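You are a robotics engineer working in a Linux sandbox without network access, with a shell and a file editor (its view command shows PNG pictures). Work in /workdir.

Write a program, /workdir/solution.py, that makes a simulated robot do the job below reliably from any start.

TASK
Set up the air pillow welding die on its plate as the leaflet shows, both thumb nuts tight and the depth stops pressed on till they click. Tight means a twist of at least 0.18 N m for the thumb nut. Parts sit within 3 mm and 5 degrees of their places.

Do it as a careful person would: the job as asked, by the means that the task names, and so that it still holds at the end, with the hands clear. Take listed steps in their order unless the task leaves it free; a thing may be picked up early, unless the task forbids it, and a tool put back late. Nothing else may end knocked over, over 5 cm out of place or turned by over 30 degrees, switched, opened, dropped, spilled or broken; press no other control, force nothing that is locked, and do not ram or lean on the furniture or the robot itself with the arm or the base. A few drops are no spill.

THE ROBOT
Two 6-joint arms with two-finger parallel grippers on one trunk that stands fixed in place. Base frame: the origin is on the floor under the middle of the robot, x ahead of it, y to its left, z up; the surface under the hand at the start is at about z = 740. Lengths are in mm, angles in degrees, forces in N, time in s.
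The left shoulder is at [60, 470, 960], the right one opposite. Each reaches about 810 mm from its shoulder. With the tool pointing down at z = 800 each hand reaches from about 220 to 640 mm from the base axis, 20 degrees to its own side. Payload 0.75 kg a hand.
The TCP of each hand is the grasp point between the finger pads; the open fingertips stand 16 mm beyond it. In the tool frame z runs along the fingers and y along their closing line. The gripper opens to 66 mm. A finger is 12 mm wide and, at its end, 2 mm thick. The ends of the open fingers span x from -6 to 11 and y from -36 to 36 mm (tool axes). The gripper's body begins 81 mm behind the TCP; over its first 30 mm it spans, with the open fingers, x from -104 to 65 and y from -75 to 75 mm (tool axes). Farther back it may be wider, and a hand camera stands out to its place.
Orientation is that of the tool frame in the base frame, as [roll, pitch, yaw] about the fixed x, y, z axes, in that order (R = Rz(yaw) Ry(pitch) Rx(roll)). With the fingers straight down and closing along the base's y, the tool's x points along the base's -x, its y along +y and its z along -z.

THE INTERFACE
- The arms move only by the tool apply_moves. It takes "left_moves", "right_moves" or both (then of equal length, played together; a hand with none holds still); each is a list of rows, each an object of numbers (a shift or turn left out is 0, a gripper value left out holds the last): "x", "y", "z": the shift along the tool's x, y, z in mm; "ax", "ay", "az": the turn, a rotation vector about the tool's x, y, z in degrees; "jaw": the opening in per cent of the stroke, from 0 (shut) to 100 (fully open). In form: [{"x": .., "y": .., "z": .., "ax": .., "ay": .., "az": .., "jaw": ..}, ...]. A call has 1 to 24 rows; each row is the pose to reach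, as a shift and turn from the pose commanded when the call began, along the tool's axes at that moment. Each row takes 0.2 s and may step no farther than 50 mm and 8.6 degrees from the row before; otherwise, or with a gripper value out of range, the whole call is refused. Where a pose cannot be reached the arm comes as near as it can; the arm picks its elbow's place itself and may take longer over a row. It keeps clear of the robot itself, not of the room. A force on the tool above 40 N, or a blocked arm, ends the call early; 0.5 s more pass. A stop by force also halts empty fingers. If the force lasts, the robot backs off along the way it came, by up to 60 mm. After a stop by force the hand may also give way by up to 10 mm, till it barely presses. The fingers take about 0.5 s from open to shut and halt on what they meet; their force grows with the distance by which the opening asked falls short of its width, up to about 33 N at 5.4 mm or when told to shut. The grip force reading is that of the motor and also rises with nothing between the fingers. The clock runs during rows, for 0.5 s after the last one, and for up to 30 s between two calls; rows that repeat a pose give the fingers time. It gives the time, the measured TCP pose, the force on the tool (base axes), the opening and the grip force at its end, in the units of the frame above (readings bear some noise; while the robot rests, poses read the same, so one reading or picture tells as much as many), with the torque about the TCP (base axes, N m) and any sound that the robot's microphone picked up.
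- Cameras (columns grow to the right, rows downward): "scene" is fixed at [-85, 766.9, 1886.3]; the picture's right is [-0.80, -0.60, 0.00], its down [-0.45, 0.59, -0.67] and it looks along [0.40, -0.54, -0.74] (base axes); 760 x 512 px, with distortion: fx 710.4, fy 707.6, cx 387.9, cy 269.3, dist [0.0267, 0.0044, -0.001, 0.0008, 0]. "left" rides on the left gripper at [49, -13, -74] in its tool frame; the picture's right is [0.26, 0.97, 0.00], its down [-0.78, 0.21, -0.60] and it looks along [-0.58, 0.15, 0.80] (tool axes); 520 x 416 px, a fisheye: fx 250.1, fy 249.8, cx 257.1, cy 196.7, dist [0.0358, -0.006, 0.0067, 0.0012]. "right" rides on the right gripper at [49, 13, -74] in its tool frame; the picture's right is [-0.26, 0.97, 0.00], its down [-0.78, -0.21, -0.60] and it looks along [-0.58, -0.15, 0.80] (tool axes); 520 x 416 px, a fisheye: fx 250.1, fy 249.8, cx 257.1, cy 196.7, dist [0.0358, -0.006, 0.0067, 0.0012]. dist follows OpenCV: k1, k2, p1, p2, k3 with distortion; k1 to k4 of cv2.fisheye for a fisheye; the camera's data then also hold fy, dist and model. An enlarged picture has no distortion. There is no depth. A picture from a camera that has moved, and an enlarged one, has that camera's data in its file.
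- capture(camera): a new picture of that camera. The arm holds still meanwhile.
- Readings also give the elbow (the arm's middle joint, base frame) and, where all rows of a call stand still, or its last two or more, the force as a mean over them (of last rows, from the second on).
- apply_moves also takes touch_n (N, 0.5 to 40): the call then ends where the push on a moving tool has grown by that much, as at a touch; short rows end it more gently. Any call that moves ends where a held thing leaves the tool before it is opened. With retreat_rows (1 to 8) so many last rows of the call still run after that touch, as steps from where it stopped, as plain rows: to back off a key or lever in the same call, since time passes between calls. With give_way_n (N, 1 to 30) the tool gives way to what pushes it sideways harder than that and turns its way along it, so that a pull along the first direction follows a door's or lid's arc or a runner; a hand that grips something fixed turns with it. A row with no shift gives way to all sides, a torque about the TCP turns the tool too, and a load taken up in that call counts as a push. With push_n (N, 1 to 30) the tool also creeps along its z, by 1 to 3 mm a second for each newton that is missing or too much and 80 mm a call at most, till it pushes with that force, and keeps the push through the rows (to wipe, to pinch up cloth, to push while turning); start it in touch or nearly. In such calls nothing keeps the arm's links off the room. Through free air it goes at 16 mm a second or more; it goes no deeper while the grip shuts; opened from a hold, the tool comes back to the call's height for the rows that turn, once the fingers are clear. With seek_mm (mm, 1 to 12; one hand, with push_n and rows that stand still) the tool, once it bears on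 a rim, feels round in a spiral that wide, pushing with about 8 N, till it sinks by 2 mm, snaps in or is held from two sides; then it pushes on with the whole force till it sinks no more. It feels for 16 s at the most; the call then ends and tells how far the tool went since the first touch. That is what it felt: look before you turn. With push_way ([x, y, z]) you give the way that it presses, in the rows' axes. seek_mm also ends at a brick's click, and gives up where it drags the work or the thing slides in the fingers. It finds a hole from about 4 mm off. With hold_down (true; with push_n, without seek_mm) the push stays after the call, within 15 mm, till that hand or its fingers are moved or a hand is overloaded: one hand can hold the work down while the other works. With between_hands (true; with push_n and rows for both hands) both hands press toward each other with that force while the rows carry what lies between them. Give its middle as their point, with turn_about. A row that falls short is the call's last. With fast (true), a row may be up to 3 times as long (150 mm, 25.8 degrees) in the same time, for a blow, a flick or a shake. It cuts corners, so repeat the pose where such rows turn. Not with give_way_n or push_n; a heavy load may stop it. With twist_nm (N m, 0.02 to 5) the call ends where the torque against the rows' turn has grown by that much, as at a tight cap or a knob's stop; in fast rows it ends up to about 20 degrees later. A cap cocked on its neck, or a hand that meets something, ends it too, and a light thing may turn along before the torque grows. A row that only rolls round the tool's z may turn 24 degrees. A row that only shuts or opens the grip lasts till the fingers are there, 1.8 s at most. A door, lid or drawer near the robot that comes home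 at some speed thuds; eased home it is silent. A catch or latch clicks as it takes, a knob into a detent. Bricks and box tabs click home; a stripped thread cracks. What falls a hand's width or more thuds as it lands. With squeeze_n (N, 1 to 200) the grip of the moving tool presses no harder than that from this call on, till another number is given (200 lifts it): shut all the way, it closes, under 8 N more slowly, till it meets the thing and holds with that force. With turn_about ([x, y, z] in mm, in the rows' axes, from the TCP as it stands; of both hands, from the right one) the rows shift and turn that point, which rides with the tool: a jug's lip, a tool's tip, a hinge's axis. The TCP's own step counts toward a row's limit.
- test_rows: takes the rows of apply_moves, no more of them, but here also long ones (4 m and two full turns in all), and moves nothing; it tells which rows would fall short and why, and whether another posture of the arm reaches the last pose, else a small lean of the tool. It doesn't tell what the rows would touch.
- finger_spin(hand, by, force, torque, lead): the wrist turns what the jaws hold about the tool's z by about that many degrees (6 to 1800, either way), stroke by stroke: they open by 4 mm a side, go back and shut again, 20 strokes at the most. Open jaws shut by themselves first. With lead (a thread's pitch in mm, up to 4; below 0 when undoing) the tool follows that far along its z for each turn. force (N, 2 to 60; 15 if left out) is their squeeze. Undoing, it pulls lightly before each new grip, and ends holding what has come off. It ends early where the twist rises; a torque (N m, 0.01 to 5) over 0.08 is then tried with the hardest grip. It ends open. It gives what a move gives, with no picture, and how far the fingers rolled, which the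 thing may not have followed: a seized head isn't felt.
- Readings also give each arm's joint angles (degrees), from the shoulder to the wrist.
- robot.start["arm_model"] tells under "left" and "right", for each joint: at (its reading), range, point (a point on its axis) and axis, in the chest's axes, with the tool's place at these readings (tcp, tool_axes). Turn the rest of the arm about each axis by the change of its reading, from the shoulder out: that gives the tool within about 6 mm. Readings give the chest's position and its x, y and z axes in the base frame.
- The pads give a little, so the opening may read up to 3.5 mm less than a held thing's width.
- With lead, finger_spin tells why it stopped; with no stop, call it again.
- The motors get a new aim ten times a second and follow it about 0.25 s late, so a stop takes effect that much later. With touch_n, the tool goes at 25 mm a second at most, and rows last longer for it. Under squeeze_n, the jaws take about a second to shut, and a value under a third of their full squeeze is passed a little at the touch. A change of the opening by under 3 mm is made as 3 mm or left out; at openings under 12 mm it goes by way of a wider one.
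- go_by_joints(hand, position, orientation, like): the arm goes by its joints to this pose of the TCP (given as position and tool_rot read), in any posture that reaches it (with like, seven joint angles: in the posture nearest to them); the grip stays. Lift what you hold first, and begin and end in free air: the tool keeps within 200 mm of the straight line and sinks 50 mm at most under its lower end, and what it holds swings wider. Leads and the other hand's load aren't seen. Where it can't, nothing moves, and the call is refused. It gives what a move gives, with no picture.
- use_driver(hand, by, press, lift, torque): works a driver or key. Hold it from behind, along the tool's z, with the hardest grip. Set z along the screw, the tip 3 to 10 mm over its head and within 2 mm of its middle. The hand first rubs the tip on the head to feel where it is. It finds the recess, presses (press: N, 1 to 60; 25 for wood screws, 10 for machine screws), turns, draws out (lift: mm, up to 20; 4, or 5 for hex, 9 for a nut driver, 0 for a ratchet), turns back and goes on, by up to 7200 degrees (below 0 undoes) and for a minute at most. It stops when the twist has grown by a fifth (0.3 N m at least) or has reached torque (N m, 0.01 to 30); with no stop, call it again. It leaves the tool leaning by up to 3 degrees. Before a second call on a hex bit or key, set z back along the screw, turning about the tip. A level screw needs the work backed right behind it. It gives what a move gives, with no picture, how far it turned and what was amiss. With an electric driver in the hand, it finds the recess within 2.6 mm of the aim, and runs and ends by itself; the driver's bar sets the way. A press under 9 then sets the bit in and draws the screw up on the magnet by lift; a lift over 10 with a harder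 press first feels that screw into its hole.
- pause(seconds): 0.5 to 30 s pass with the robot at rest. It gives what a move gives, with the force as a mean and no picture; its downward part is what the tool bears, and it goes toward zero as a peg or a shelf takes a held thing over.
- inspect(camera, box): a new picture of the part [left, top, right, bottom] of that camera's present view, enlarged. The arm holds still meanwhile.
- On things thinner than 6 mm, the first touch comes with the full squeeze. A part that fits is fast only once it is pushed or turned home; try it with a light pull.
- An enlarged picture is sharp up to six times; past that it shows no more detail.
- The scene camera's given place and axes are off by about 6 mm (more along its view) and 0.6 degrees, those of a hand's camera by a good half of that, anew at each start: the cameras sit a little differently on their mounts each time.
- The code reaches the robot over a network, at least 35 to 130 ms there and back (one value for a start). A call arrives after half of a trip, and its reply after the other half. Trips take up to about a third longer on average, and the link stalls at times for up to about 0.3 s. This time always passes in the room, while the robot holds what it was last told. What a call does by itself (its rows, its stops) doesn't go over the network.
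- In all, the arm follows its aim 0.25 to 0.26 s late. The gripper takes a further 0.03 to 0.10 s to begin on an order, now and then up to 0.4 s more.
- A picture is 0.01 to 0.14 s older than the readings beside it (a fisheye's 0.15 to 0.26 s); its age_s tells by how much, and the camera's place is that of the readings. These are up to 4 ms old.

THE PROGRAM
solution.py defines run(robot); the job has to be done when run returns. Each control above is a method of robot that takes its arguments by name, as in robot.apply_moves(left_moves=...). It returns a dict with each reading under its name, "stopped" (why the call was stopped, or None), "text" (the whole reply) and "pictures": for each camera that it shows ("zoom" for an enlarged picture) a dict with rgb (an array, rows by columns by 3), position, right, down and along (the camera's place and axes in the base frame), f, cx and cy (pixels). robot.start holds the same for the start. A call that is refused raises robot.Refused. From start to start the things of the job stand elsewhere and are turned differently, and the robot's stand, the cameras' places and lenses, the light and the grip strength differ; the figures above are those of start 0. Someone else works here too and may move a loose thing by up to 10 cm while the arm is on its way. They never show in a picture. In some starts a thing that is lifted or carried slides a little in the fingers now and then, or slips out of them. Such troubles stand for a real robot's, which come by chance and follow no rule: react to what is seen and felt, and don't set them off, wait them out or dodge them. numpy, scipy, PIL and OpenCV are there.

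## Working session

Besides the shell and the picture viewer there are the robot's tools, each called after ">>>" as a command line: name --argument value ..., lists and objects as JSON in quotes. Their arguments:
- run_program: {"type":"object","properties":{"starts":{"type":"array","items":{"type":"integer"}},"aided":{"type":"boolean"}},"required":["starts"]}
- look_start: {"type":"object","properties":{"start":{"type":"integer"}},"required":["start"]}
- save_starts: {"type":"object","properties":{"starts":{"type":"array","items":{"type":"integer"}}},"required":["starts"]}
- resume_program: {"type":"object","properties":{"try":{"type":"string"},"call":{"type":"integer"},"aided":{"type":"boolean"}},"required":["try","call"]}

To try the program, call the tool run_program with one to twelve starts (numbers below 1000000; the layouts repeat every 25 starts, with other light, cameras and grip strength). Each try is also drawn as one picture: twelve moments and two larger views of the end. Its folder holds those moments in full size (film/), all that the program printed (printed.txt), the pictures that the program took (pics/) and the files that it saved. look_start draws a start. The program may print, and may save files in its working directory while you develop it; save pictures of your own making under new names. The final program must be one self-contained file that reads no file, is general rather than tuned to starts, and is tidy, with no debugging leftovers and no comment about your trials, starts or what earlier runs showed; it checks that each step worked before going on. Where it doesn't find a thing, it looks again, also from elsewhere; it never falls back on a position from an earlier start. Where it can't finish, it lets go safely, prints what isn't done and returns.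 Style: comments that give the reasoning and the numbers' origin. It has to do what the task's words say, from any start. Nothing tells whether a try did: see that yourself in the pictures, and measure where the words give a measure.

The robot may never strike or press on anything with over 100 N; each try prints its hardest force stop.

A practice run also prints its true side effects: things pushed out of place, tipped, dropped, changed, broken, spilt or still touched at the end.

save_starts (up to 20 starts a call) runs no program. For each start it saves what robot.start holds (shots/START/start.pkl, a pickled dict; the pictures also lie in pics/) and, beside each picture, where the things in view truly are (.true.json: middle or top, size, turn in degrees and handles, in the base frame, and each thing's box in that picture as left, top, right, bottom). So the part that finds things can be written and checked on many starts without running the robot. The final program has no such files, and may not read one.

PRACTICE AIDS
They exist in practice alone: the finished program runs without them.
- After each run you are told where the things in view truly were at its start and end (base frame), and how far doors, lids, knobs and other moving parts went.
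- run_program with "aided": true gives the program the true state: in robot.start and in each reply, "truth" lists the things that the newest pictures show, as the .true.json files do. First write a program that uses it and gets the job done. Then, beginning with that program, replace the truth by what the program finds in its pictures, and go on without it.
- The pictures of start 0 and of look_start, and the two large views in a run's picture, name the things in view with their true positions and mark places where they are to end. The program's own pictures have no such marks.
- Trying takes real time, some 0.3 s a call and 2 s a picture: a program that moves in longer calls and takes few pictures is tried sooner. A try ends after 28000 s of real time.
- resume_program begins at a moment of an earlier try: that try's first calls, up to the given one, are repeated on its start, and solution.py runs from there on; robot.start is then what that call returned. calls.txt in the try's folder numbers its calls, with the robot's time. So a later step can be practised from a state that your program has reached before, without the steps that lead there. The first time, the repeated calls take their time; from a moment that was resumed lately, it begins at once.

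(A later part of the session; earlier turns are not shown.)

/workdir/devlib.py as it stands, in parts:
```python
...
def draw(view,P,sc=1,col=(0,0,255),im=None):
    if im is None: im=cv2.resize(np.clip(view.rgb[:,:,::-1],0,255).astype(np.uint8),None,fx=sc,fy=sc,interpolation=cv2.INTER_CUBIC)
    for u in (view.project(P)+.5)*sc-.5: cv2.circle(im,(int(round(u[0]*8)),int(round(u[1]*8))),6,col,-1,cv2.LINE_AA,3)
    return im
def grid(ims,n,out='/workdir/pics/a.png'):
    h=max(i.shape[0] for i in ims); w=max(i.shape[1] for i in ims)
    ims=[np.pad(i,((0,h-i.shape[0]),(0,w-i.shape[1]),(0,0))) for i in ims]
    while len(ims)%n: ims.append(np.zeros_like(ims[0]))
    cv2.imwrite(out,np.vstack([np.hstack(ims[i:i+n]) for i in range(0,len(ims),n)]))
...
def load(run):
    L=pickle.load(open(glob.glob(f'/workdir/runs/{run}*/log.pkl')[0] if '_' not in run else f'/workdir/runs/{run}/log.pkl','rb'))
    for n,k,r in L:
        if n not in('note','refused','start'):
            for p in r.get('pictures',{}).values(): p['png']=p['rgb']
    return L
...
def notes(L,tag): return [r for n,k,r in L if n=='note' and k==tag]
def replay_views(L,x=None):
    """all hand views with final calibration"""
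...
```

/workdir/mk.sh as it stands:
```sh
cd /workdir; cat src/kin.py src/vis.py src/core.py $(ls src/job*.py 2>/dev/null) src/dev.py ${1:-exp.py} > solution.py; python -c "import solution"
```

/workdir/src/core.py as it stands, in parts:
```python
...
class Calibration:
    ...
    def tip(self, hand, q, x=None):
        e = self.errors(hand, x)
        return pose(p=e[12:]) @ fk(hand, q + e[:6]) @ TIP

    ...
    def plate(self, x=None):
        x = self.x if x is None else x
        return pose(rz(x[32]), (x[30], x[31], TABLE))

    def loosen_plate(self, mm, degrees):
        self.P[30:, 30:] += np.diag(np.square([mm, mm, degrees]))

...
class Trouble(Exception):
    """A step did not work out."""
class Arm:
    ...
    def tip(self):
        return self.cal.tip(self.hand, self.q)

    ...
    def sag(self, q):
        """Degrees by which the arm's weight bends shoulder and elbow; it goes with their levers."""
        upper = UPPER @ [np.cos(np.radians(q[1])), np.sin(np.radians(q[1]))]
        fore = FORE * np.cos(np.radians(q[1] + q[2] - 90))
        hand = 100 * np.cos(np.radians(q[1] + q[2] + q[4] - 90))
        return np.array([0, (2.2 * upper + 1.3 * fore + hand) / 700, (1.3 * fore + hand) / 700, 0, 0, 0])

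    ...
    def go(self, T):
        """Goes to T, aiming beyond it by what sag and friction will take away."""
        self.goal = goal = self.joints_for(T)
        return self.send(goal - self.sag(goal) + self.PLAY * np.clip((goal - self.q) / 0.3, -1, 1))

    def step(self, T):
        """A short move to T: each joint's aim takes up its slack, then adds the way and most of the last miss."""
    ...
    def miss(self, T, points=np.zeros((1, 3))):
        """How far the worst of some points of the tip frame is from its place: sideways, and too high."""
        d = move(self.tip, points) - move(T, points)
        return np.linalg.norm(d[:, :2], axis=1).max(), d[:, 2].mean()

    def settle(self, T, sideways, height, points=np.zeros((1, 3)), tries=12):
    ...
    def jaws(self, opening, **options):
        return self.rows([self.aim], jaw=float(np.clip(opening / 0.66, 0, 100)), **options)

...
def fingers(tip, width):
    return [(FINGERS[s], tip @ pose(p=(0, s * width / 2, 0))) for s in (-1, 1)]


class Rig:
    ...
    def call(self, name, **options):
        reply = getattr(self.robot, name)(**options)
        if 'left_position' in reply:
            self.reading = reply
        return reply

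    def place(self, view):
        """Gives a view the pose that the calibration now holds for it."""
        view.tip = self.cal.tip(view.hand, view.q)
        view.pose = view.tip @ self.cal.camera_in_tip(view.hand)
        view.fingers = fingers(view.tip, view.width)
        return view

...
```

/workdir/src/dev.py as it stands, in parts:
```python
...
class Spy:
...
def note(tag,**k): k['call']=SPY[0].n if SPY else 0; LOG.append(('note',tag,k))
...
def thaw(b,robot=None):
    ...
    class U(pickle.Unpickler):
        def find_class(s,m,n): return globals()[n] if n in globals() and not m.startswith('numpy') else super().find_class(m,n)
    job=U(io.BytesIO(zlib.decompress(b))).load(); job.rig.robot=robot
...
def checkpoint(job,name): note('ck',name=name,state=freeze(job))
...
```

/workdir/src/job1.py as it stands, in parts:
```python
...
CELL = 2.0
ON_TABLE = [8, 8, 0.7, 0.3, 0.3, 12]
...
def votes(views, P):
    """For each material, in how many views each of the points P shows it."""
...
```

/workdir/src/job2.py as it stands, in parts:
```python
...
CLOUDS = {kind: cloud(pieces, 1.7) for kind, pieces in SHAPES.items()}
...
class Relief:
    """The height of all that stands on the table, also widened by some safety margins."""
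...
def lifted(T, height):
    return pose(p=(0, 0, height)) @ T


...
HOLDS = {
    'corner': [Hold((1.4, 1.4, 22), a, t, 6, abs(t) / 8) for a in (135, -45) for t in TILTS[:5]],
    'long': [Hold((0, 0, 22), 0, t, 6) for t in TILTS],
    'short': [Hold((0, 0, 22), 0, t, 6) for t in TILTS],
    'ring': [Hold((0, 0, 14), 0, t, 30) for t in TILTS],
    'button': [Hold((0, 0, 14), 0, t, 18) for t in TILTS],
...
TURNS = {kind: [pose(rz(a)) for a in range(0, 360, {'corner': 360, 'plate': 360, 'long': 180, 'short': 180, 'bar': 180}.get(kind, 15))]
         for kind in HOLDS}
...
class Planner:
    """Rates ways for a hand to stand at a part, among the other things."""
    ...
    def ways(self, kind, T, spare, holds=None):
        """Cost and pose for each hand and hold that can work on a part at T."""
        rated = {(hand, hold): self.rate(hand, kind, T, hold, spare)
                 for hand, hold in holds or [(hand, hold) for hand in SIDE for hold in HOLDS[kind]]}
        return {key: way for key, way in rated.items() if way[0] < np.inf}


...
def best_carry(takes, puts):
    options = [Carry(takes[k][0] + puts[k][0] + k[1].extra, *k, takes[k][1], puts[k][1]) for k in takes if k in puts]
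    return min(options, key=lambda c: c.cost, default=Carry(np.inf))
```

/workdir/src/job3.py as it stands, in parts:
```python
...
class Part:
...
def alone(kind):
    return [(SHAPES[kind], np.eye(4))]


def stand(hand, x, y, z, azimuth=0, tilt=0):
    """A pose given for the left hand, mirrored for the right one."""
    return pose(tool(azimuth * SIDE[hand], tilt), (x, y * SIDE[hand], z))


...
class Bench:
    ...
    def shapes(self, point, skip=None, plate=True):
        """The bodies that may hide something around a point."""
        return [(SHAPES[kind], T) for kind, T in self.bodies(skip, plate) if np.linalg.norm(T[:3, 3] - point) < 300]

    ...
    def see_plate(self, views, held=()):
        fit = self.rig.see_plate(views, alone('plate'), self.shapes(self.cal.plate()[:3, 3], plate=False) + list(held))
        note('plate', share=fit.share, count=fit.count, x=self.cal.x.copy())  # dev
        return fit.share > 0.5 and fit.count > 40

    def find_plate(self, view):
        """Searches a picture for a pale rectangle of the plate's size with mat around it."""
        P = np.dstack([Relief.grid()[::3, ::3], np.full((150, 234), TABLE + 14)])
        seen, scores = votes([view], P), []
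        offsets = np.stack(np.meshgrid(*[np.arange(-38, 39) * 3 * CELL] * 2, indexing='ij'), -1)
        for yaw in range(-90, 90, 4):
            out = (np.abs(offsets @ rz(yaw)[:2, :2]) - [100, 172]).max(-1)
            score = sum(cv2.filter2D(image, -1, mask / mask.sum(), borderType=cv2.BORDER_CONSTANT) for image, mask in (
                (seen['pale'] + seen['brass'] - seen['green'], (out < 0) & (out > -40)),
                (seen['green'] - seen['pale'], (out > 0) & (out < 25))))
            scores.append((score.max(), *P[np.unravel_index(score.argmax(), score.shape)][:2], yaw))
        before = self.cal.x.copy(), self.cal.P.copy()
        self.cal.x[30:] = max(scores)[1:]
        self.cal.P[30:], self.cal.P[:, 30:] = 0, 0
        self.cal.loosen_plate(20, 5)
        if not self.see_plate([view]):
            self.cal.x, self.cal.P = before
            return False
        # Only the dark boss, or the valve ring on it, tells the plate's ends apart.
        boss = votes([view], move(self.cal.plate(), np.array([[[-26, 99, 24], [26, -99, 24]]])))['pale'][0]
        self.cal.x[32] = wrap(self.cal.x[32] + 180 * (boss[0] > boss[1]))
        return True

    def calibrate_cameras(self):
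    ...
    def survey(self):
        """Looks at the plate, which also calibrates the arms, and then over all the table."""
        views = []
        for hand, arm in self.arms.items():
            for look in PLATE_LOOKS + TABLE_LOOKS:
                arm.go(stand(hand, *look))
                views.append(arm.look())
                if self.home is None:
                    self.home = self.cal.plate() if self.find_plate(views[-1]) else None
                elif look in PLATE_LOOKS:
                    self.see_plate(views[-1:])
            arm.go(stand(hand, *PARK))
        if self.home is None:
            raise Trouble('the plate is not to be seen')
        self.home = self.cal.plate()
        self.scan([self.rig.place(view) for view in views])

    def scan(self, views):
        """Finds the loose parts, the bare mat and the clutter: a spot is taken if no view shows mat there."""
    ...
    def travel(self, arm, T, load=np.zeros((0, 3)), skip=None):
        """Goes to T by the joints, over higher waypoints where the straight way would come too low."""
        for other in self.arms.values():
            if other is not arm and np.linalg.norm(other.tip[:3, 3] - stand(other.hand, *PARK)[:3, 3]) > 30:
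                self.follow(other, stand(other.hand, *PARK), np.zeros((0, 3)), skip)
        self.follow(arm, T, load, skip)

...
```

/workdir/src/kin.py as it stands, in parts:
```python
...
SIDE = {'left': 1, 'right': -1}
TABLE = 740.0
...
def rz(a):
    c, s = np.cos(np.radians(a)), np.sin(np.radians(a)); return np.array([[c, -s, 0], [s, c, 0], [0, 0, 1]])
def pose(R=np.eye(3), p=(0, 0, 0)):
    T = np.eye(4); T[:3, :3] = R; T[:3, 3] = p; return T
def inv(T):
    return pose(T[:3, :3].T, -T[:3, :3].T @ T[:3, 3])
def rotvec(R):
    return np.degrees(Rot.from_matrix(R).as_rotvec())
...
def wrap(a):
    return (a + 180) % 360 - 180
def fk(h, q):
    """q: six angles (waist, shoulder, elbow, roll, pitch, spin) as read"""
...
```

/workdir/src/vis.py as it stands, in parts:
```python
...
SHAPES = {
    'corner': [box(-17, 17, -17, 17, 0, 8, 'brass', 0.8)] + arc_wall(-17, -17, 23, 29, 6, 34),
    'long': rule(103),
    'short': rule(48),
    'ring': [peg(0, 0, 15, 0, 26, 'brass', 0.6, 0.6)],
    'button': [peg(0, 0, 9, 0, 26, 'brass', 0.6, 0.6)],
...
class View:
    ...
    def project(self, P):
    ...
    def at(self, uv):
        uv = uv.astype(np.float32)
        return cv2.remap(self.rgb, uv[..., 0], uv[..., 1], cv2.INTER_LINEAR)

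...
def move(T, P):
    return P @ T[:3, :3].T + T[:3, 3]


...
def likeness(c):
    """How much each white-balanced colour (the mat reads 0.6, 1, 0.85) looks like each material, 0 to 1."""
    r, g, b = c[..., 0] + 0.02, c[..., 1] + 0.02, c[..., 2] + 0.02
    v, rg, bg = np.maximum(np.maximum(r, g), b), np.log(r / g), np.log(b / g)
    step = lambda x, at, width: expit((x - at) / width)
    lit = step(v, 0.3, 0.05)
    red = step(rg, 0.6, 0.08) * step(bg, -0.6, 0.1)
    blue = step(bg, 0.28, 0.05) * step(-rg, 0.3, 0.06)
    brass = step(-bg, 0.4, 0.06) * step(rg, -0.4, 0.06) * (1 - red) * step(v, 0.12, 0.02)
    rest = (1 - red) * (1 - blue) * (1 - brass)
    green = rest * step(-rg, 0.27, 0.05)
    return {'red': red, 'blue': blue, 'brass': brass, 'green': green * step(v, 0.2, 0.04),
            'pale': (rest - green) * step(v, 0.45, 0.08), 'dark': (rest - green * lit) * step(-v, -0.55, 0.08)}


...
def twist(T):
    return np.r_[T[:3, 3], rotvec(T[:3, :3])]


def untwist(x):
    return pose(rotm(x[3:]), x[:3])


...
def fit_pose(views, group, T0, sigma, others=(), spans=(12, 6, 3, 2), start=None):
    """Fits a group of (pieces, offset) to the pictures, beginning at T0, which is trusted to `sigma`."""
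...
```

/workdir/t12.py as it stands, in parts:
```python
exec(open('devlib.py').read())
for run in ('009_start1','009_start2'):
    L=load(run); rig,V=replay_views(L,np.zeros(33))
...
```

View /workdir/pics/a.png

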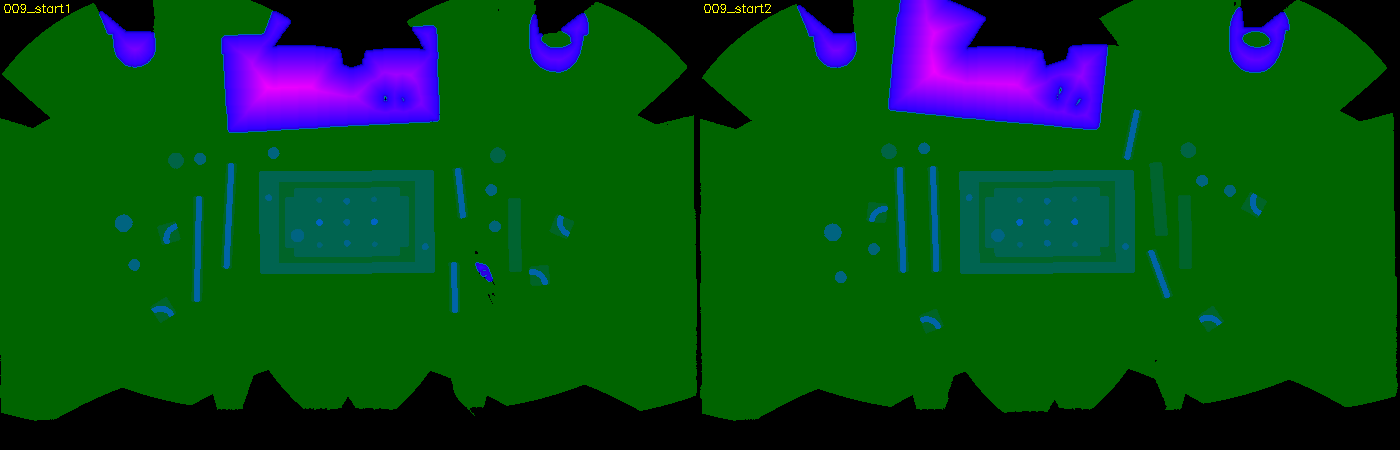

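```bash
cd /workdir; cat > t13.py <<'E'
exec(open('devlib.py').read())
L=load('009_start1'); rig,V=replay_views(L,notes(L,'survey')[-1]['x']); V=[v for v in V if v.zoom<1.1]
v=V[7]; P=move(rig.cal.plate(), np.array([[[-26, 99, 24], [26, -99, 24]]])); print(P,votes([v],P),v.at(v.project(P))*v.gain)
ims=[draw(v,P[0],1)]
P=np.array([[[420,-278,744],[440,-272,744],[480,-258,744]]],float)
for v in V[12:22]:
    vt=votes([v],P); print(v.tip[:3,3],vt['green'],vt['blue'],(v.at(v.project(P))*v.gain).ravel())
    if vt['green'].max()>.4: ims.append(draw(v,P[0],1))
grid(ims[:3],3)
E
python t13.py
```

```text
[[[527.78 103.96 764.  ]
  [581.4  -93.61 764.  ]]] {'red': array([[0., 0.]], dtype=float32), 'blue': array([[0., 0.]], dtype=float32), 'brass': array([[0., 0.]], dtype=float32), 'green': array([[0., 0.]], dtype=float32), 'pale': array([[0.48, 0.  ]], dtype=float32), 'dark': array([[0.77, 0.  ]], dtype=float32)} [[[0.37 0.39 0.43]
  [0.15 0.17 0.16]]]
[ 332.77 -424.82  947.21] [[0.11 0.   0.  ]] [[0.89 0.   0.  ]] [0.52 0.82 1.29 0.52 0.78 1.17 0.17 0.22 0.19]
[ 471.96 -434.21  947.79] [[0.36 0.31 0.25]] [[0.4  0.61 0.72]] [0.71 0.95 1.39 0.64 0.91 1.37 0.59 0.87 1.34]
[ 602.66 -426.34  929.52] [[0. 0. 0.]] [[0. 0. 0.]] [0. 0. 0. 0. 0. 0. 0. 0. 0.]
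[ 681.57 -323.8   901.54] [[0. 0. 0.]] [[0. 0. 0.]] [0. 0. 0. 0. 0. 0. 0. 0. 0.]
[ 560.47 -263.94  946.17] [[0.   0.   0.35]] [[0.   0.   0.45]] [0.   0.   0.   0.   0.   0.   0.73 0.99 1.47]
[ 440.6  -250.49  947.41] [[0.19 0.11 0.11]] [[0.8  0.88 0.89]] [0.56 0.84 1.3  0.51 0.8  1.29 0.47 0.74 1.2 ]
[ 349.3  -149.17  948.25] [[0.12 0.06 0.06]] [[0.88 0.94 0.94]] [0.5  0.79 1.24 0.47 0.79 1.27 0.47 0.79 1.27]
[ 501.96 -132.3   861.04] [[0.   0.   0.26]] [[0.  0.  0.7]] [0.   0.   0.   0.   0.   0.   0.61 0.88 1.35]
[ 480.57 -139.95  878.56] [[0. 0. 0.]] [[0. 0. 0.]] [0. 0. 0. 0. 0. 0. 0. 0. 0.]
[521.07 -39.53 882.07] [[0. 0. 0.]] [[0. 0. 0.]] [0. 0. 0. 0. 0. 0. 0. 0. 0.]
```

View /workdir/pics/a.png

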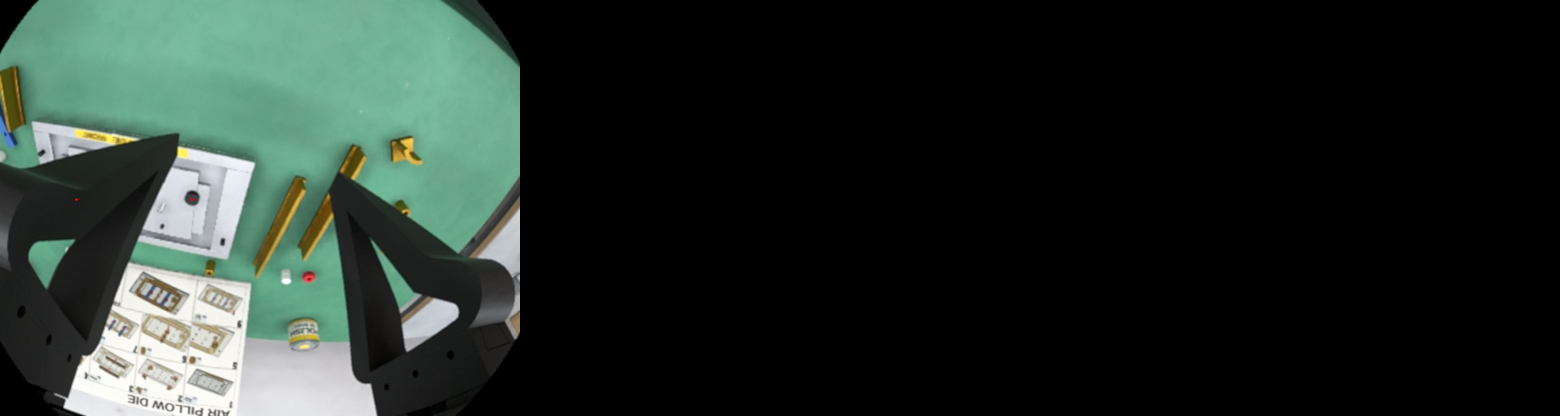

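```bash
cd /workdir; python - <<'E'
s=open('src/vis.py').read()
s=s.replace("blue = step(bg, 0.28, 0.05) * step(-rg, 0.3, 0.06)","blue = step(bg, 0.26, 0.04) * step(-rg, 0.16, 0.04)")
open('src/vis.py','w').write(s)
s=open('src/job3.py').read()
s=s.replace("""        if not self.see_plate([view]):
            self.cal.x, self.cal.P = before
            return False
        # Only the dark boss, or the valve ring on it, tells the plate's ends apart.
        boss = votes([view], move(self.cal.plate(), np.array([[[-26, 99, 24], [26, -99, 24]]])))['pale'][0]
        self.cal.x[32] = wrap(self.cal.x[32] + 180 * (boss[0] > boss[1]))
        return True
""","""        if self.see_plate([view]):
            return True
        self.cal.x, self.cal.P = before
        return False

    def orient_plate(self, views):
        \"\"\"Only the dark boss, or the valve ring on it, tells the plate's ends apart.\"\"\"
        seen = votes(views, move(self.cal.plate(), np.array([[[-26, 99, 22], [26, -99, 22]]])))
        boss = (seen['dark'] + seen['brass'] - seen['pale'])[0]
        self.cal.x[32] = wrap(self.cal.x[32] + 180 * (boss[0] < boss[1]))
""")
s=s.replace("""        self.home = self.cal.plate()
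        self.scan([self.rig.place(view) for view in views])""","""        views = [self.rig.place(view) for view in views]
        self.orient_plate(views)
        self.home = self.cal.plate()
        self.scan(views)""")
open('src/job3.py','w').write(s)
E
cat > src/job4.py <<'E'


# ---------------------------------------------------------------- handling
HOVER = 55  # a part this high clears the others, which are 34 mm high at most, by 21 mm
WORK = pose(p=(360, 0, TABLE))  # the plate's place while it is built on: both hands can stand upright over it here
IN_HAND = [1.5, 0.4, 0.8, 1.0, 2.5, 2.0]


class Load:
    """A part in the fingers, with its pose in the tip frame."""
    def __init__(self, arm, kind, hold, T):
        self.arm, self.kind, self.hold, self.T = arm, kind, hold, T
        corners = np.array([CLOUDS[kind].min(0), CLOUDS[kind].max(0)]) * [0.65, 0, 0]
        self.ends = corners if kind in ('long', 'short', 'bar') else np.zeros((1, 3))

    def shape(self):
        return [(SHAPES[self.kind], self.arm.tip @ self.T)]

    def tip_for(self, T):
        return T @ inv(self.T)

    def points(self):
        return move(self.T, CLOUDS[self.kind][::8])


class Handler(Bench):
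    def spot(self, arm, part, T):
        """Measures a loose part from the hand above it; None if it is not there."""
        view = arm.look()
        fit = fit_pose([view], alone(part.kind), T, ON_TABLE, self.shapes(T[:3, 3], part), (16, 8, 4, 2))
        note('spot', kind=part.kind, T0=T, T=fit.T, share=fit.share, count=fit.count)  # dev
        return fit.T if fit.share > 0.5 and fit.count > 20 else None

    def take(self, part, carry):
        arm, hold = self.arms[carry.hand], carry.hold
        self.travel(arm, lifted(carry.start @ hold.T, HOVER))
        arm.jaws(max(hold.width + 14, 40))
        T = self.spot(arm, part, carry.start)
        if T is None:
            raise Trouble(f'a {part.kind} is not where it was')
        part.T, tip = T, T @ hold.T
        arm.jaws(hold.width + 14)
        arm.go(lifted(tip, 24))
        arm.step(lifted(tip, 18))
        arm.settle(lifted(tip, 18), 2.0, 3.0)
        arm.step(tip)
        arm.settle(tip, 1.2, 1.2, tries=4)
        note('grasp', miss=arm.miss(tip), T=T, tip=arm.tip)  # dev
        held = inv(arm.tip) @ T
        held[1, 3] = inv(hold.T)[1, 3]  # the jaws centre the part between them
        arm.jaws(0)
        note('shut', width=arm.width, held=held, tip=arm.tip)  # dev
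        self.loose.remove(part)
        load = Load(arm, part.kind, hold, held)
        arm.go(lifted(tip, HOVER))
        self.rig.call('pause', seconds=0.5)
        self.see_load(load, self.close_look(load))
        return load

    def close_look(self, load):
        arm = load.arm
        return [arm.look(), arm.look(move(arm.tip @ load.T, np.array([0, 0, 8])), 60)]

    def see_load(self, load, views):
        """Measures how the part lies in the fingers."""
        tip = views[0].tip
        fit = fit_pose(views, alone(load.kind), tip @ load.T, IN_HAND, self.shapes(tip[:3, 3]), (10, 5, 3, 2))
        note('load', kind=load.kind, was=load.T, T=inv(tip) @ fit.T, share=fit.share, count=fit.count, cov=fit.cov, width=load.arm.width)  # dev
        if fit.share > 0.4 and fit.count > 20:
            load.T = inv(tip) @ fit.T
            return True
        return False

    def lower(self, load, T, height):
        """Lowers a part to T from `height`, in steps small enough to notice where it is held up."""
        arm, tip = load.arm, load.tip_for(T)
        for h in np.linspace(height, -0.5, int(height / 7) + 2)[1:]:
            for _ in range(2):
                arm.step(lifted(tip, h))
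                off, high = arm.miss(lifted(tip, h), move(load.T, load.ends))
                note('lower', h=h, off=off, high=high, force=self.rig.reading[arm.hand + '_wrist_force'])  # dev
                if high < 2.2:
                    break
            else:
                return False
        return True

    def release(self, load):
        arm = load.arm
        arm.jaws(max(arm.width + 7, 13))
        tip = arm.tip
        arm.step(lifted(tip, 14))
        arm.go(lifted(tip, HOVER))

    def set_down(self, load, T):
        arm = load.arm
        self.travel(arm, lifted(load.tip_for(T), HOVER), load.points())
        arm.go(lifted(load.tip_for(T), 12))
        self.lower(load, T, 12)
        part = Part(load.kind, arm.tip @ load.T)
        part.T[2, 3] = TABLE
        self.release(load)
        self.loose.append(part)
        return part

    def line_up(self, load, place, turn, height, tolerance):
        """Brings a part to `height` over its seat, measuring plate and part in the same pictures."""
        arm = load.arm
        views = self.close_look(load)
        self.see_plate(views, load.shape())
        self.see_load(load, views)
        tip = lifted(load.tip_for(self.cal.plate() @ place.T @ turn), height)
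        arm.step(tip)
        arm.settle(tip, tolerance, 1.2, move(load.T, load.ends))
        note('lined', miss=arm.miss(tip, move(load.T, load.ends)))  # dev

    def seat(self, load, place, end):
        arm, turn = load.arm, inv(self.cal.plate() @ place.T) @ end
        self.travel(arm, lifted(load.tip_for(end), HOVER), load.points())
        self.rig.call('pause', seconds=0.5)
        self.see_plate([arm.look()], load.shape())
        for attempt in range(4):
            arm.go(lifted(load.tip_for(self.cal.plate() @ place.T @ turn), place.entry + 6))
            self.rig.call('pause', seconds=0.5)
            self.line_up(load, place, turn, place.entry + 2, 0.5)
            if self.lower(load, self.cal.plate() @ place.T @ turn, place.entry + 2):
                break
            self.cal.loosen_plate(1, 0.3)
        else:
            raise Trouble(f'a {place.kind} does not go in')
        self.release(load)
        arm.jaws(50)
        self.check_seat(arm, place, turn)

    def check_seat(self, arm, place, turn):
        views = [arm.look()]
        views.append(arm.look(move(self.cal.plate() @ place.T, np.array([0, 0, 12])), 70))
        place.seat = place.T @ turn
        self.see_plate(views)
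        place.seat = None
        plate = self.cal.plate()
        fit = fit_pose(views, alone(place.kind), plate @ place.T @ turn, [2, 2, 2, 2, 2, 3], self.shapes(plate[:3, 3]), (8, 4, 2, 2))
        error = twist(inv(plate @ place.T @ turn) @ fit.T)
        note('seat', kind=place.kind, error=error, share=fit.share, count=fit.count)  # dev
        place.seat = place.T @ turn

    def spots(self, kind, relief):
        """Poses on the bare mat with room for a part and the fingers, off the plate's way."""
        taken = (relief.top[24] > TABLE + 1) | ~self.free | self.lane(20)
        room = cv2.distanceTransform((~taken).astype(np.uint8), cv2.DIST_L2, 3) * CELL
        half = CLOUDS[kind][:, 0].max()
        spine = np.linspace([-half, 0, 0], [half, 0, 0], 9)
        for x in range(280, 640, 35):
            for y in range(-490, 491, 35):
                for yaw in range(0, 360 // len(TURNS[kind]), 45):
                    T = pose(rz(yaw), (x, y, TABLE))
                    if room[Relief.cells(move(T, spine))].min() > 20:
                        yield T

    def lane(self, margin):
        """The cells that the plate has still to be drawn over."""
        mask = np.zeros(Relief.SIZE, np.uint8)
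        if np.linalg.norm(self.cal.plate()[:3, 3] - WORK[:3, 3]) > 25:
            corners = np.array([[i * (100 + margin), j * (172 + margin), 0] for i in (-1, 1) for j in (-1, 1)])
            cells = np.array(Relief.cells(np.vstack([move(T, corners) for T in (self.cal.plate(), WORK)])))
            cv2.fillConvexPoly(mask, cv2.convexHull(cells[::-1].T.astype(np.int32)), 1)
        return mask > 0

    def plan(self, part, place, direct=True):
        """The cheapest way to a place: its cost, and its first carry with whether that ends on the mat."""
        relief = self.relief(part)
        planner = Planner(self.cal, relief)
        takes = planner.ways(part.kind, part.T, 14)
        holds = [(hand, hold) for hand in SIDE for hold in HOLDS[part.kind][:1 if part.kind == 'nut' else None]]
        puts = planner.ways(part.kind, self.cal.plate() @ place.T, 7, holds) if direct else {}
        carry = best_carry(takes, puts)
        best = carry.cost, carry, False
        if carry.cost > 3.5:
            takes, puts = ({k: ways[k] for k in sorted(ways, key=lambda k: ways[k][0] + k[1].extra)[:4]} for ways in (takes, puts))
            for T in self.spots(part.kind, relief) if takes else ():
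                first = best_carry(takes, planner.ways(part.kind, T, 7, list(takes)))
                cost = first.cost + 2 + np.linalg.norm(T[:3, 3] - part.T[:3, 3]) / 1000
                if cost < best[0] and direct:
                    cost += best_carry(planner.ways(part.kind, T, 14, list(puts)), puts).cost
                if cost < best[0]:
                    best = cost, first, True
        return best

    def clear_lane(self):
        lane = self.lane(10)
        for part in [p for p in self.loose if lane[Relief.cells(move(p.T, CLOUDS[p.kind]))].any()]:
            cost, carry, _ = self.plan(part, None, direct=False)
            if cost == np.inf:
                raise Trouble(f'a {part.kind} is in the way of the plate')
            self.set_down(self.take(part, carry), carry.end)

    def draw_plate(self):
        """Pinches the plate's near rim and draws the plate to where the hands can work on it."""
        plate = self.cal.plate()
        planner = Planner(self.cal, self.relief())
        carry = best_carry(planner.ways('plate', plate, 7), Planner(self.cal, Relief([])).ways('plate', WORK, 7))
        arm, hold = self.arms[carry.hand], carry.hold
        self.travel(arm, lifted(plate @ hold.T, HOVER))
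        arm.jaws(hold.width + 12)
        self.see_plate([arm.look()])
        plate = self.cal.plate()
        arm.go(lifted(plate @ hold.T, 14))
        arm.settle(lifted(plate @ hold.T, 9), 1.2, 2)
        arm.step(plate @ hold.T)
        arm.settle(plate @ hold.T, 2, 1, tries=3)
        arm.jaws(0)
        note('shut', width=arm.width, tip=arm.tip, hold=(carry.hand, hold.tilt, carry.cost))  # dev
        way = twist(inv(plate) @ WORK)
        for part in [*np.linspace(0, 1, int(np.linalg.norm(way[:3]) / 20) + 2)[1:], 1]:
            arm.step(plate @ untwist(part * way) @ hold.T)
            note('drag', miss=twist(inv(plate @ untwist(part * way)) @ arm.tip @ inv(hold.T)), width=arm.width, force=self.rig.reading[arm.hand + '_wrist_force'])  # dev
        self.cal.x[30:] = twist(arm.tip @ inv(hold.T))[[0, 1, 5]]
        self.cal.loosen_plate(8, 4)
        self.release(Load(arm, 'plate', hold, inv(hold.T)))
        arm.jaws(66)
        for hand, arm in self.arms.items():
            for look in ((300, 60, 900, 0), (380, 130, 860, -60), (330, 100, 860, -150)):
                self.travel(arm, stand(hand, *look))
                self.see_plate([arm.look()])

    def fill(self, place):
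        parts = [p for p in self.loose if p.kind == place.kind]
        (cost, carry, relay), part = min(((self.plan(p, place), p) for p in parts), key=lambda c: c[0][0])
        if cost == np.inf:
            raise Trouble(f'no {place.kind} can be brought to its place')
        note('plan', kind=place.kind, cost=cost, hand=carry.hand, tilt=carry.hold.tilt, relay=relay)  # dev
        load = self.take(part, carry)
        if relay:
            self.set_down(load, carry.end)
        else:
            self.seat(load, place, carry.end)
E
cat > exp.py <<'E'

def exp(robot):
    b=Handler(robot); b.calibrate_cameras(); b.survey(); checkpoint(b,'survey')
    print(b.cal.x[30:],len(b.loose))
    b.clear_lane(); b.draw_plate(); checkpoint(b,'drawn'); print(b.cal.x[30:])
    for i,pl in enumerate(b.places[:2]):
        while pl.seat is None: b.fill(pl)
        checkpoint(b,f'p{i}')
E
sh mk.sh
cat > ln.py <<'E'
exec(open('devlib.py').read())
import sys
L=load(sys.argv[1]); tags=sys.argv[2].split(',') if len(sys.argv)>2 and sys.argv[2]!='-' else None
lo,hi=(int(sys.argv[3]),int(sys.argv[4])) if len(sys.argv)>4 else (0,1e9)
def fmt(v):
    if isinstance(v,np.ndarray) and v.shape==(4,4): return str(twist(v).round(1)).replace('  ',' ').replace('  ',' ')
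    if isinstance(v,np.ndarray) and v.shape==(6,6): return str(np.sqrt(np.diag(v)).round(2))
    if isinstance(v,np.ndarray) and v.shape==(33,): return str(v[30:].round(1))
    if isinstance(v,bytes): return ''
    if isinstance(v,(float,np.floating)): return '%.2f'%v
    if isinstance(v,(tuple,list)): return '('+' '.join(fmt(x) for x in v)+')'
    if isinstance(v,np.ndarray): return str(v.round(1)).replace('  ',' ').replace('  ',' ')
    return str(v)
for n,k,r in L:
    if n=='note' and lo<=r['call']<=hi and (k in tags if tags else k!='blob'): print(r['call'],k,' '.join(f'{a}={fmt(b)}' for a,b in r.items() if a!='call'))
    if n=='refused': print('REFUSED',r[:200])
    if n not in('note','refused','start') and r.get('stopped') and lo<=r['n']<=hi: print(r['n'],n,'STOPPED',r['stopped'])
E
```

```text
(no output)
```

>>> run_program --starts '[1]' --aided true

```text
start 1: the program ran to its end; ended at 61 s after 58 calls; force stops 0; side effects: none; picture: runs/013_start1/film.png
truly, at the start (base frame, mm): die plate middle [555.0, 0.0, 759.0], turned -90.0 degrees; corner rule middle [383.0, 369.0, 757.0], turned -58.0 degrees; corner rule middle [537.0, 356.0, 757.0], turned 14.0 degrees; corner rule middle [446.0, -384.0, 757.0], turned -87.0 degrees; corner rule middle [543.0, -428.0, 757.0], turned 66.0 degrees; long rule middle [571.0, 236.0, 757.0], turned -3.0 degrees; short rule middle [424.0, -213.0, 757.0], turned 1.0 degrees; clamp bar middle [450.0, -274.0, 745.0], turned -69.0 degrees; long rule middle [503.0, 298.0, 757.0], turned -1.0 degrees; short rule middle [612.0, -227.0, 757.0], turned 6.0 degrees; clamp bar middle [525.0, -335.0, 745.0], turned -90.0 degrees; valve ring middle [557.0, 446.0, 753.0], turned -114.0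 degrees; quilting button middle [474.0, 426.0, 753.0], turned -88.0 degrees; quilting button middle [695.0, 145.0, 753.0], turned -86.0 degrees; quilting button middle [618.0, -289.0, 753.0], turned -123.0 degrees; thumb nut middle [682.0, 340.0, 747.0], turned -123.0 degrees
truly, at the end (base frame, mm): die plate middle [555.0, 0.0, 759.0], turned -90.0 degrees; corner rule middle [383.0, 369.0, 757.0], turned -58.0 degrees; corner rule middle [537.0, 356.0, 757.0], turned 14.0 degrees; corner rule middle [446.0, -384.0, 757.0], turned -87.0 degrees; corner rule middle [543.0, -428.0, 757.0], turned 66.0 degrees; long rule middle [571.0, 236.0, 757.0], turned -3.0 degrees; short rule middle [424.0, -213.0, 757.0], turned 1.0 degrees; clamp bar middle [450.0, -274.0, 745.0], turned -69.0 degrees; long rule middle [503.0, 298.0, 757.0], turned -1.0 degrees; short rule middle [612.0, -227.0, 757.0], turned 6.0 degrees; clamp bar middle [525.0, -335.0, 745.0], turned -90.0 degrees; valve ring middle [557.0, 446.0, 753.0], turned -114.0 degrees; quilting button middle [474.0, 426.0, 753.0], turned -88.0 degrees; quilting button middle [695.0, 145.0, 753.0], turned -86.0 degrees; quilting button middle [618.0, -289.0, 753.0], turned -123.0 degrees; thumb nut middle [682.0, 340.0, 747.0], turned -123.0 degrees
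Traceback (most recent call last):
  File "solution.py", line 1186, in run
    try: exp(Spy(robot,RESUME_CALL))
         ~~~^^^^^^^^^^^^^^^^^^^^^^^^
  File "solution.py", line 1192, in exp
    b=Handler(robot); b.calibrate_cameras(); b.survey(); checkpoint(b,'survey')
                                                         ~~~~~~~~~~^^^^^^^^^^^^
  File "solution.py", line 1183, in checkpoint
    def checkpoint(job,name): note('ck',name=name,state=freeze(job))
                                                        ~~~~~~^^^^^
  File "solution.py", line 1174, in freeze
    b=zlib.compress(pickle.dumps(job)); rig.robot,rig.reading=keep[:2]
                    ~~~~~~~~~~~~^^^^^
_pickle.PicklingError: Can't pickle <class '<run_path>.Handler'>: import of module '<run_path>' failed
```

```bash
cd /workdir; python - <<'E'
s=open('src/dev.py').read()
s=s.replace("    b=zlib.compress(pickle.dumps(job));","""    import io
    class Pk(pickle.Pickler):
        def persistent_id(s,o): return o.__name__ if isinstance(o,type) and o.__module__==Spy.__module__ and globals().get(o.__name__) is o else None
    f=io.BytesIO(); Pk(f).dump(job)
    b=zlib.compress(f.getvalue());""")
s=s.replace("def find_class(s,m,n): return globals()[n] if n in globals() and not m.startswith('numpy') else super().find_class(m,n)","def persistent_load(s,n): return globals()[n]")
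open('src/dev.py','w').write(s)
E
sh mk.sh
```

```text
(no output)
```

>>> run_program --starts '[1]' --aided true

```text
start 1: the program ran to its end; ended at 222 s after 205 calls; force stops 0; side effects: pd corner0 is still touched; picture: runs/014_start1/film.png
truly, at the start (base frame, mm): die plate middle [555.0, 0.0, 759.0], turned -90.0 degrees; corner rule middle [383.0, 369.0, 757.0], turned -58.0 degrees; corner rule middle [537.0, 356.0, 757.0], turned 14.0 degrees; corner rule middle [446.0, -384.0, 757.0], turned -87.0 degrees; corner rule middle [543.0, -428.0, 757.0], turned 66.0 degrees; long rule middle [571.0, 236.0, 757.0], turned -3.0 degrees; short rule middle [424.0, -213.0, 757.0], turned 1.0 degrees; clamp bar middle [450.0, -274.0, 745.0], turned -69.0 degrees; long rule middle [503.0, 298.0, 757.0], turned -1.0 degrees; short rule middle [612.0, -227.0, 757.0], turned 6.0 degrees; clamp bar middle [525.0, -335.0, 745.0], turned -90.0 degrees; valve ring middle [557.0, 446.0, 753.0], turned -114.0 degrees; quilting button middle [474.0, 426.0, 753.0], turned -88.0 degrees; quilting button middle [695.0, 145.0, 753.0], turned -86.0 degrees; quilting button middle [618.0, -289.0, 753.0], turned -123.0 degrees; thumb nut middle [682.0, 340.0, 747.0], turned -123.0 degrees
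truly, at the end (base frame, mm): die plate middle [539.0, 7.0, 759.0], turned -91.0 degrees; corner rule middle [427.0, 117.0, 774.0], turned 0.0 degrees; corner rule middle [537.0, 356.0, 757.0], turned 14.0 degrees; corner rule middle [446.0, -384.0, 757.0], turned -87.0 degrees; corner rule middle [543.0, -428.0, 757.0], turned 66.0 degrees; long rule middle [571.0, 236.0, 757.0], turned -3.0 degrees; short rule middle [424.0, -213.0, 757.0], turned 1.0 degrees; clamp bar middle [450.0, -274.0, 745.0], turned -69.0 degrees; long rule middle [503.0, 298.0, 757.0], turned -1.0 degrees; short rule middle [612.0, -227.0, 757.0], turned 6.0 degrees; clamp bar middle [525.0, -335.0, 745.0], turned -90.0 degrees; valve ring middle [557.0, 446.0, 753.0], turned -114.0 degrees; quilting button middle [474.0, 426.0, 753.0], turned -88.0 degrees; quilting button middle [695.0, 145.0, 753.0], turned -86.0 degrees; quilting button middle [618.0, -289.0, 753.0], turned -123.0 degrees; thumb nut middle [682.0, 340.0, 747.0], turned -123.0 degrees
[5.54397020e+02 4.90330532e+00 5.10161625e-01] 18
[3.59377449e+02 6.14770120e-01 2.64892607e-01]
Traceback (most recent call last):
  File "solution.py", line 1190, in run
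    try: exp(Spy(robot,RESUME_CALL))
         ~~~^^^^^^^^^^^^^^^^^^^^^^^^
  File "solution.py", line 1200, in exp
    while pl.seat is None: b.fill(pl)
                           ~~~~~~^^^^
  File "solution.py", line 1154, in fill
    self.seat(load, place, carry.end)
    ~~~~~~~~~^^^^^^^^^^^^^^^^^^^^^^^^
  File "solution.py", line 1048, in seat
    raise Trouble(f'a {place.kind} does not go in')
<run_path>.Trouble: a corner does not go in
```

```bash
cd /workdir; python ln.py 014
```

```text
14 plate share=0.97 count=133 x=[552.8  -1.6   0.3]
16 plate share=0.95 count=79 x=[551.3   0.4   0.1]
18 plate share=0.97 count=215 x=[551.6  -0.    0.1]
20 plate share=1.00 count=291 x=[551.3   0.3   0.1]
22 plate share=0.97 count=186 x=[551.4   0.3   0.2]
37 plate share=0.95 count=123 x=[552.1   2.    0.2]
39 plate share=0.96 count=73 x=[553.9   4.3   0.4]
41 plate share=0.99 count=195 x=[554.    4.8   0.5]
43 plate share=0.98 count=240 x=[554.2   5.    0.5]
45 plate share=0.95 count=204 x=[554.4   4.9   0.5]
58 ck name=survey state=
61 plate share=0.94 count=142 x=[554.5   4.8   0.5]
73 shut width=16.40 tip=[ 462.4 4.8 750.7 119.2 -118.5 16.5] hold=(left -16 2.69)
75 drag miss=[15.7 6.6 2.2 -0.7 -1.5 0.7] width=16.60 force=(22.00 -17.30 -5.20)
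77 drag miss=[27.1 15.5 6.8 -0.8 -2.1 2.1] width=16.90 force=(23.70 -13.00 -9.50)
78 go_by_joints STOPPED stopped (left hand): the held thing left the tool; the commanded pose is now the measured one
79 drag miss=[24. 13.8 6.5 -0.8 -0.9 2.8] width=0.00 force=(-4.50 3.60 1.90)
81 drag miss=[-50.4 -29.9 -6.3 0.2 1.3 -4.1] width=0.00 force=(6.20 -10.70 -5.50)
83 drag miss=[-7.6 -4.5 -1.7 0.2 0.4 -0.7] width=0.00 force=(7.90 -10.50 -5.00)
85 drag miss=[-1.8 -1.2 -0.1 -0. 0. -0.2] width=0.00 force=(7.20 -8.90 -4.80)
87 drag miss=[-0.5 -1.1 0.7 0. -0.1 -0.2] width=0.00 force=(7.00 -8.40 -5.10)
89 drag miss=[-1.1 -0.1 0.5 0.1 -0.3 -0.1] width=0.00 force=(5.40 -10.20 -5.30)
91 drag miss=[-0.7 -0.7 0.1 -0.3 -0.1 0.1] width=0.00 force=(4.40 -9.40 -4.90)
93 drag miss=[-0.8 -1.3 1. -0.2 -0.1 -0.1] width=0.00 force=(4.00 -8.40 -3.80)
95 drag miss=[-0.6 0.6 0.3 0. 0. 0.3] width=0.00 force=(0.80 -0.40 2.10)
102 plate share=0.07 count=20 x=[359.4   0.6   0.3]
104 plate share=0.15 count=30 x=[359.4   0.6   0.3]
106 plate share=0.15 count=33 x=[359.4   0.6   0.3]
109 plate share=0.06 count=15 x=[359.4   0.6   0.3]
111 plate share=0.16 count=32 x=[359.4   0.6   0.3]
113 plate share=0.15 count=29 x=[359.4   0.6   0.3]
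113 ck name=drawn state=
113 plan kind=corner cost=0.00 hand=left tilt=0 relay=False
117 spot kind=corner T0=[378.3 372.3 739.9 0. -0. -57.9] T=[377.5 372.6 739.7 -0. 0. -55.9] share=0.77 count=46
125 grasp miss=(1.09 -0.54) T=[377.5 372.6 739.7 -0. 0. -55.9] tip=[380.5 371.8 761.1 138.9 114. 0.3]
126 shut width=6.40 held=[ 0.2 -2. 21.4 -69.4 -166. -0.5] tip=[380.2 371.3 761.1 138.9 114. 0.2]
130 load kind=corner was=[ 0.2 -2. 21.4 -69.4 -166. -0.5] T=[ -0.1 -1.6 22.9 -70.3 -164.3 -1. ] share=0.79 count=252 cov=[0.04 0.02 0.21 0.14 0.24 0.07] width=6.40
133 plate share=0.08 count=11 x=[359.4   0.6   0.3]
137 plate share=0.11 count=16 x=[359.4   0.6   0.3]
137 load kind=corner was=[ -0.1 -1.6 22.9 -70.3 -164.3 -1. ] T=[ -0.1 -1.4 24.2 -69.8 -163.3 -1. ] share=0.79 count=255 cov=[0.03 0.02 0.14 0.12 0.2  0.07] width=6.40
141 lined miss=(0.41 -0.66)
143 lower h=4.75 off=0.74 high=1.39 force=(-3.30 2.30 5.10)
145 lower h=-0.50 off=2.25 high=6.48 force=(-1.70 1.10 12.30)
147 lower h=-0.50 off=3.40 high=6.11 force=(-1.10 0.10 17.00)
151 plate share=0.11 count=16 x=[359.4   0.6   0.3]
151 load kind=corner was=[ -0.1 -1.4 24.2 -69.8 -163.3 -1. ] T=[ -0.3 -1.4 24.4 -70. -162.9 -0.6] share=0.81 count=249 cov=[0.03 0.02 0.12 0.11 0.2  0.07] width=6.40
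161 lined miss=(0.53 0.01)
163 lower h=4.75 off=0.83 high=1.32 force=(1.60 -1.20 4.80)
165 lower h=-0.50 off=2.25 high=6.24 force=(-5.00 5.20 10.10)
167 lower h=-0.50 off=2.48 high=6.13 force=(-5.10 3.60 15.50)
171 plate share=0.12 count=17 x=[359.4   0.6   0.3]
171 load kind=corner was=[ -0.3 -1.4 24.4 -70. -162.9 -0.6] T=[ -0.1 -1.4 24.5 -69.8 -162.7 -0.6] share=0.81 count=247 cov=[0.03 0.02 0.12 0.12 0.2  0.07] width=6.40
187 lined miss=(0.56 -0.54)
189 lower h=4.75 off=0.81 high=0.87 force=(-2.90 1.40 3.30)
191 lower h=-0.50 off=1.52 high=5.81 force=(-8.40 7.50 10.30)
193 lower h=-0.50 off=2.77 high=5.99 force=(-7.60 6.60 14.40)
197 plate share=0.11 count=15 x=[359.4   0.6   0.3]
197 load kind=corner was=[ -0.1 -1.4 24.5 -69.8 -162.7 -0.6] T=[ -0. -1.4 24.4 -69.8 -162.5 -0.5] share=0.82 count=250 cov=[0.03 0.02 0.12 0.12 0.2  0.07] width=6.40
199 lined miss=(0.46 0.01)
201 lower h=4.75 off=0.44 high=0.87 force=(-0.70 0.90 5.80)
203 lower h=-0.50 off=1.46 high=5.95 force=(-1.70 2.70 10.60)
205 lower h=-0.50 off=2.73 high=5.81 force=(-7.80 4.80 14.80)
```

```bash
cd /workdir; cat > t14.py <<'E'
exec(open('devlib.py').read())
L=load('014'); h='left'
class R: start=L[0][2]
rig=Rig(R); a=rig.arms[h]
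def jac(h,q):
    T=fk(h,q); J=[]
    for e in np.eye(6):
        U=fk(h,q+.01*e); J.append(np.r_[(U[:3,3]-T[:3,3])/1000,np.radians(rotvec(U[:3,:3]@T[:3,:3].T))]/np.radians(.01))
    return np.array(J)
D=[];TAU=[];N=[]
for n,k,r in L:
    if n=='go_by_joints' and k['hand']==h and not r['stopped']: aim=np.delete(k['like'],2)
    if n=='pause' and r['n']>59:
        rig.reading=r; q=a.q
        tau=jac(h,q)@np.r_[r[h+'_wrist_force'],r[h+'_moment']]
        if r['n'] in(79,81): continue
        D.append(q-aim-a.sag(q)); TAU.append(tau); N.append(r['n'])
        if 70<r['n']<86 or r['n'] in (143,145,147): print(r['n'],D[-1],tau)
D=np.array(D);TAU=np.array(TAU)
for j in range(6):
    A=np.c_[TAU[:,j],np.ones(len(D))]; c=np.linalg.lstsq(A,D[:,j],rcond=None)[0]; print(j,c,np.std(A@c-D[:,j]),np.std(D[:,j]))
print([r['text'] for n,k,r in L if n=='go_by_joints' and r['n']==78][0])
E
python t14.py
```

```text
72 [-0.19  0.77 -0.49 -0.14  0.33  0.36] [-0.24 -0.38 -2.68  0.16 -2.32  0.08]
75 [-1.46  0.99 -0.71 -0.45 -1.18 -0.93] [-2.79 -2.   -6.77 -0.4  -4.98 -0.35]
77 [-3.58  0.82 -0.83 -1.26 -1.33 -0.97] [-5.23  0.87 -5.21 -1.31 -4.6  -0.43]
83 [-0.    0.89 -0.66  0.14  0.47 -0.37] [-0.56  0.41 -3.04  0.11 -2.16  0.01]
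85 [-0.15  0.88 -0.56  0.13  0.35 -0.43] [-0.77  0.56 -2.64 -0.08 -1.88 -0.05]
143 [-0.18 -0.75 -0.47 -0.05  0.34  0.08] [ 0.28 -1.93  0.05  0.07  0.77  0.05]
145 [-0.07 -1.31 -0.75 -0.04  0.8  -0.21] [ 0.2  -5.75 -2.41  0.01  0.47  0.  ]
147 [ 0.29 -1.97 -0.52 -0.06  0.32 -0.18] [ 0.42 -8.23 -3.98 -0.17  0.28 -0.09]
0 [0.57 0.02] 0.21661454468547442 0.5633223026582768
1 [0.31 0.03] 0.6070482384557836 0.9807963967699138
2 [ 0.12 -0.07] 0.19720920153836102 0.3360895157808671
3 [ 0.65 -0.04] 0.17523868895235958 0.22454252382638218
4 [0.11 0.12] 0.3209792886819667 0.37307743782154307
5 [ 2.51 -0.02] 0.21998236075853744 0.3372024194144244
time_s: 90.1
left_position: [434.0, 18.1, 774.5]
left_tool_rot: [-177.6, -17.8, -86.9]
left_wrist_force: [-4.7, 10.0, 0.7]
left_moment: [-0.12, 0.13, 0.0]
left_width: 0.0
left_finger_force: 25.0
left_joint angles: [47.2, 50.3, 0.0, 67.9, 12.9, 47.2, 133.1]
left_elbow: [243.0, 273.0, 1106.0]
right_position: [277.9, -485.9, 977.9]
right_tool_rot: [-177.4, -0.7, 178.7]
right_wrist_force: [2.3, 0.8, -0.2]
right_moment: [0.0, -0.04, -0.1]
right_width: 66.0
right_finger_force: 0.1
right_joint angles: [-1.7, -24.1, 0.0, 129.7, -2.7, 75.1, 0.3]
right_elbow: [-8.1, -468.0, 1258.0]
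chest position: [-0.1, 0.1, 960.1]
chest axes: [[1.0, 0.0, -0.0001], [0.0, 1.0, -0.0001], [0.0001, 0.0001, 1.0]]
stopped (left hand): the held thing left the tool; the commanded pose is now the measured one
```

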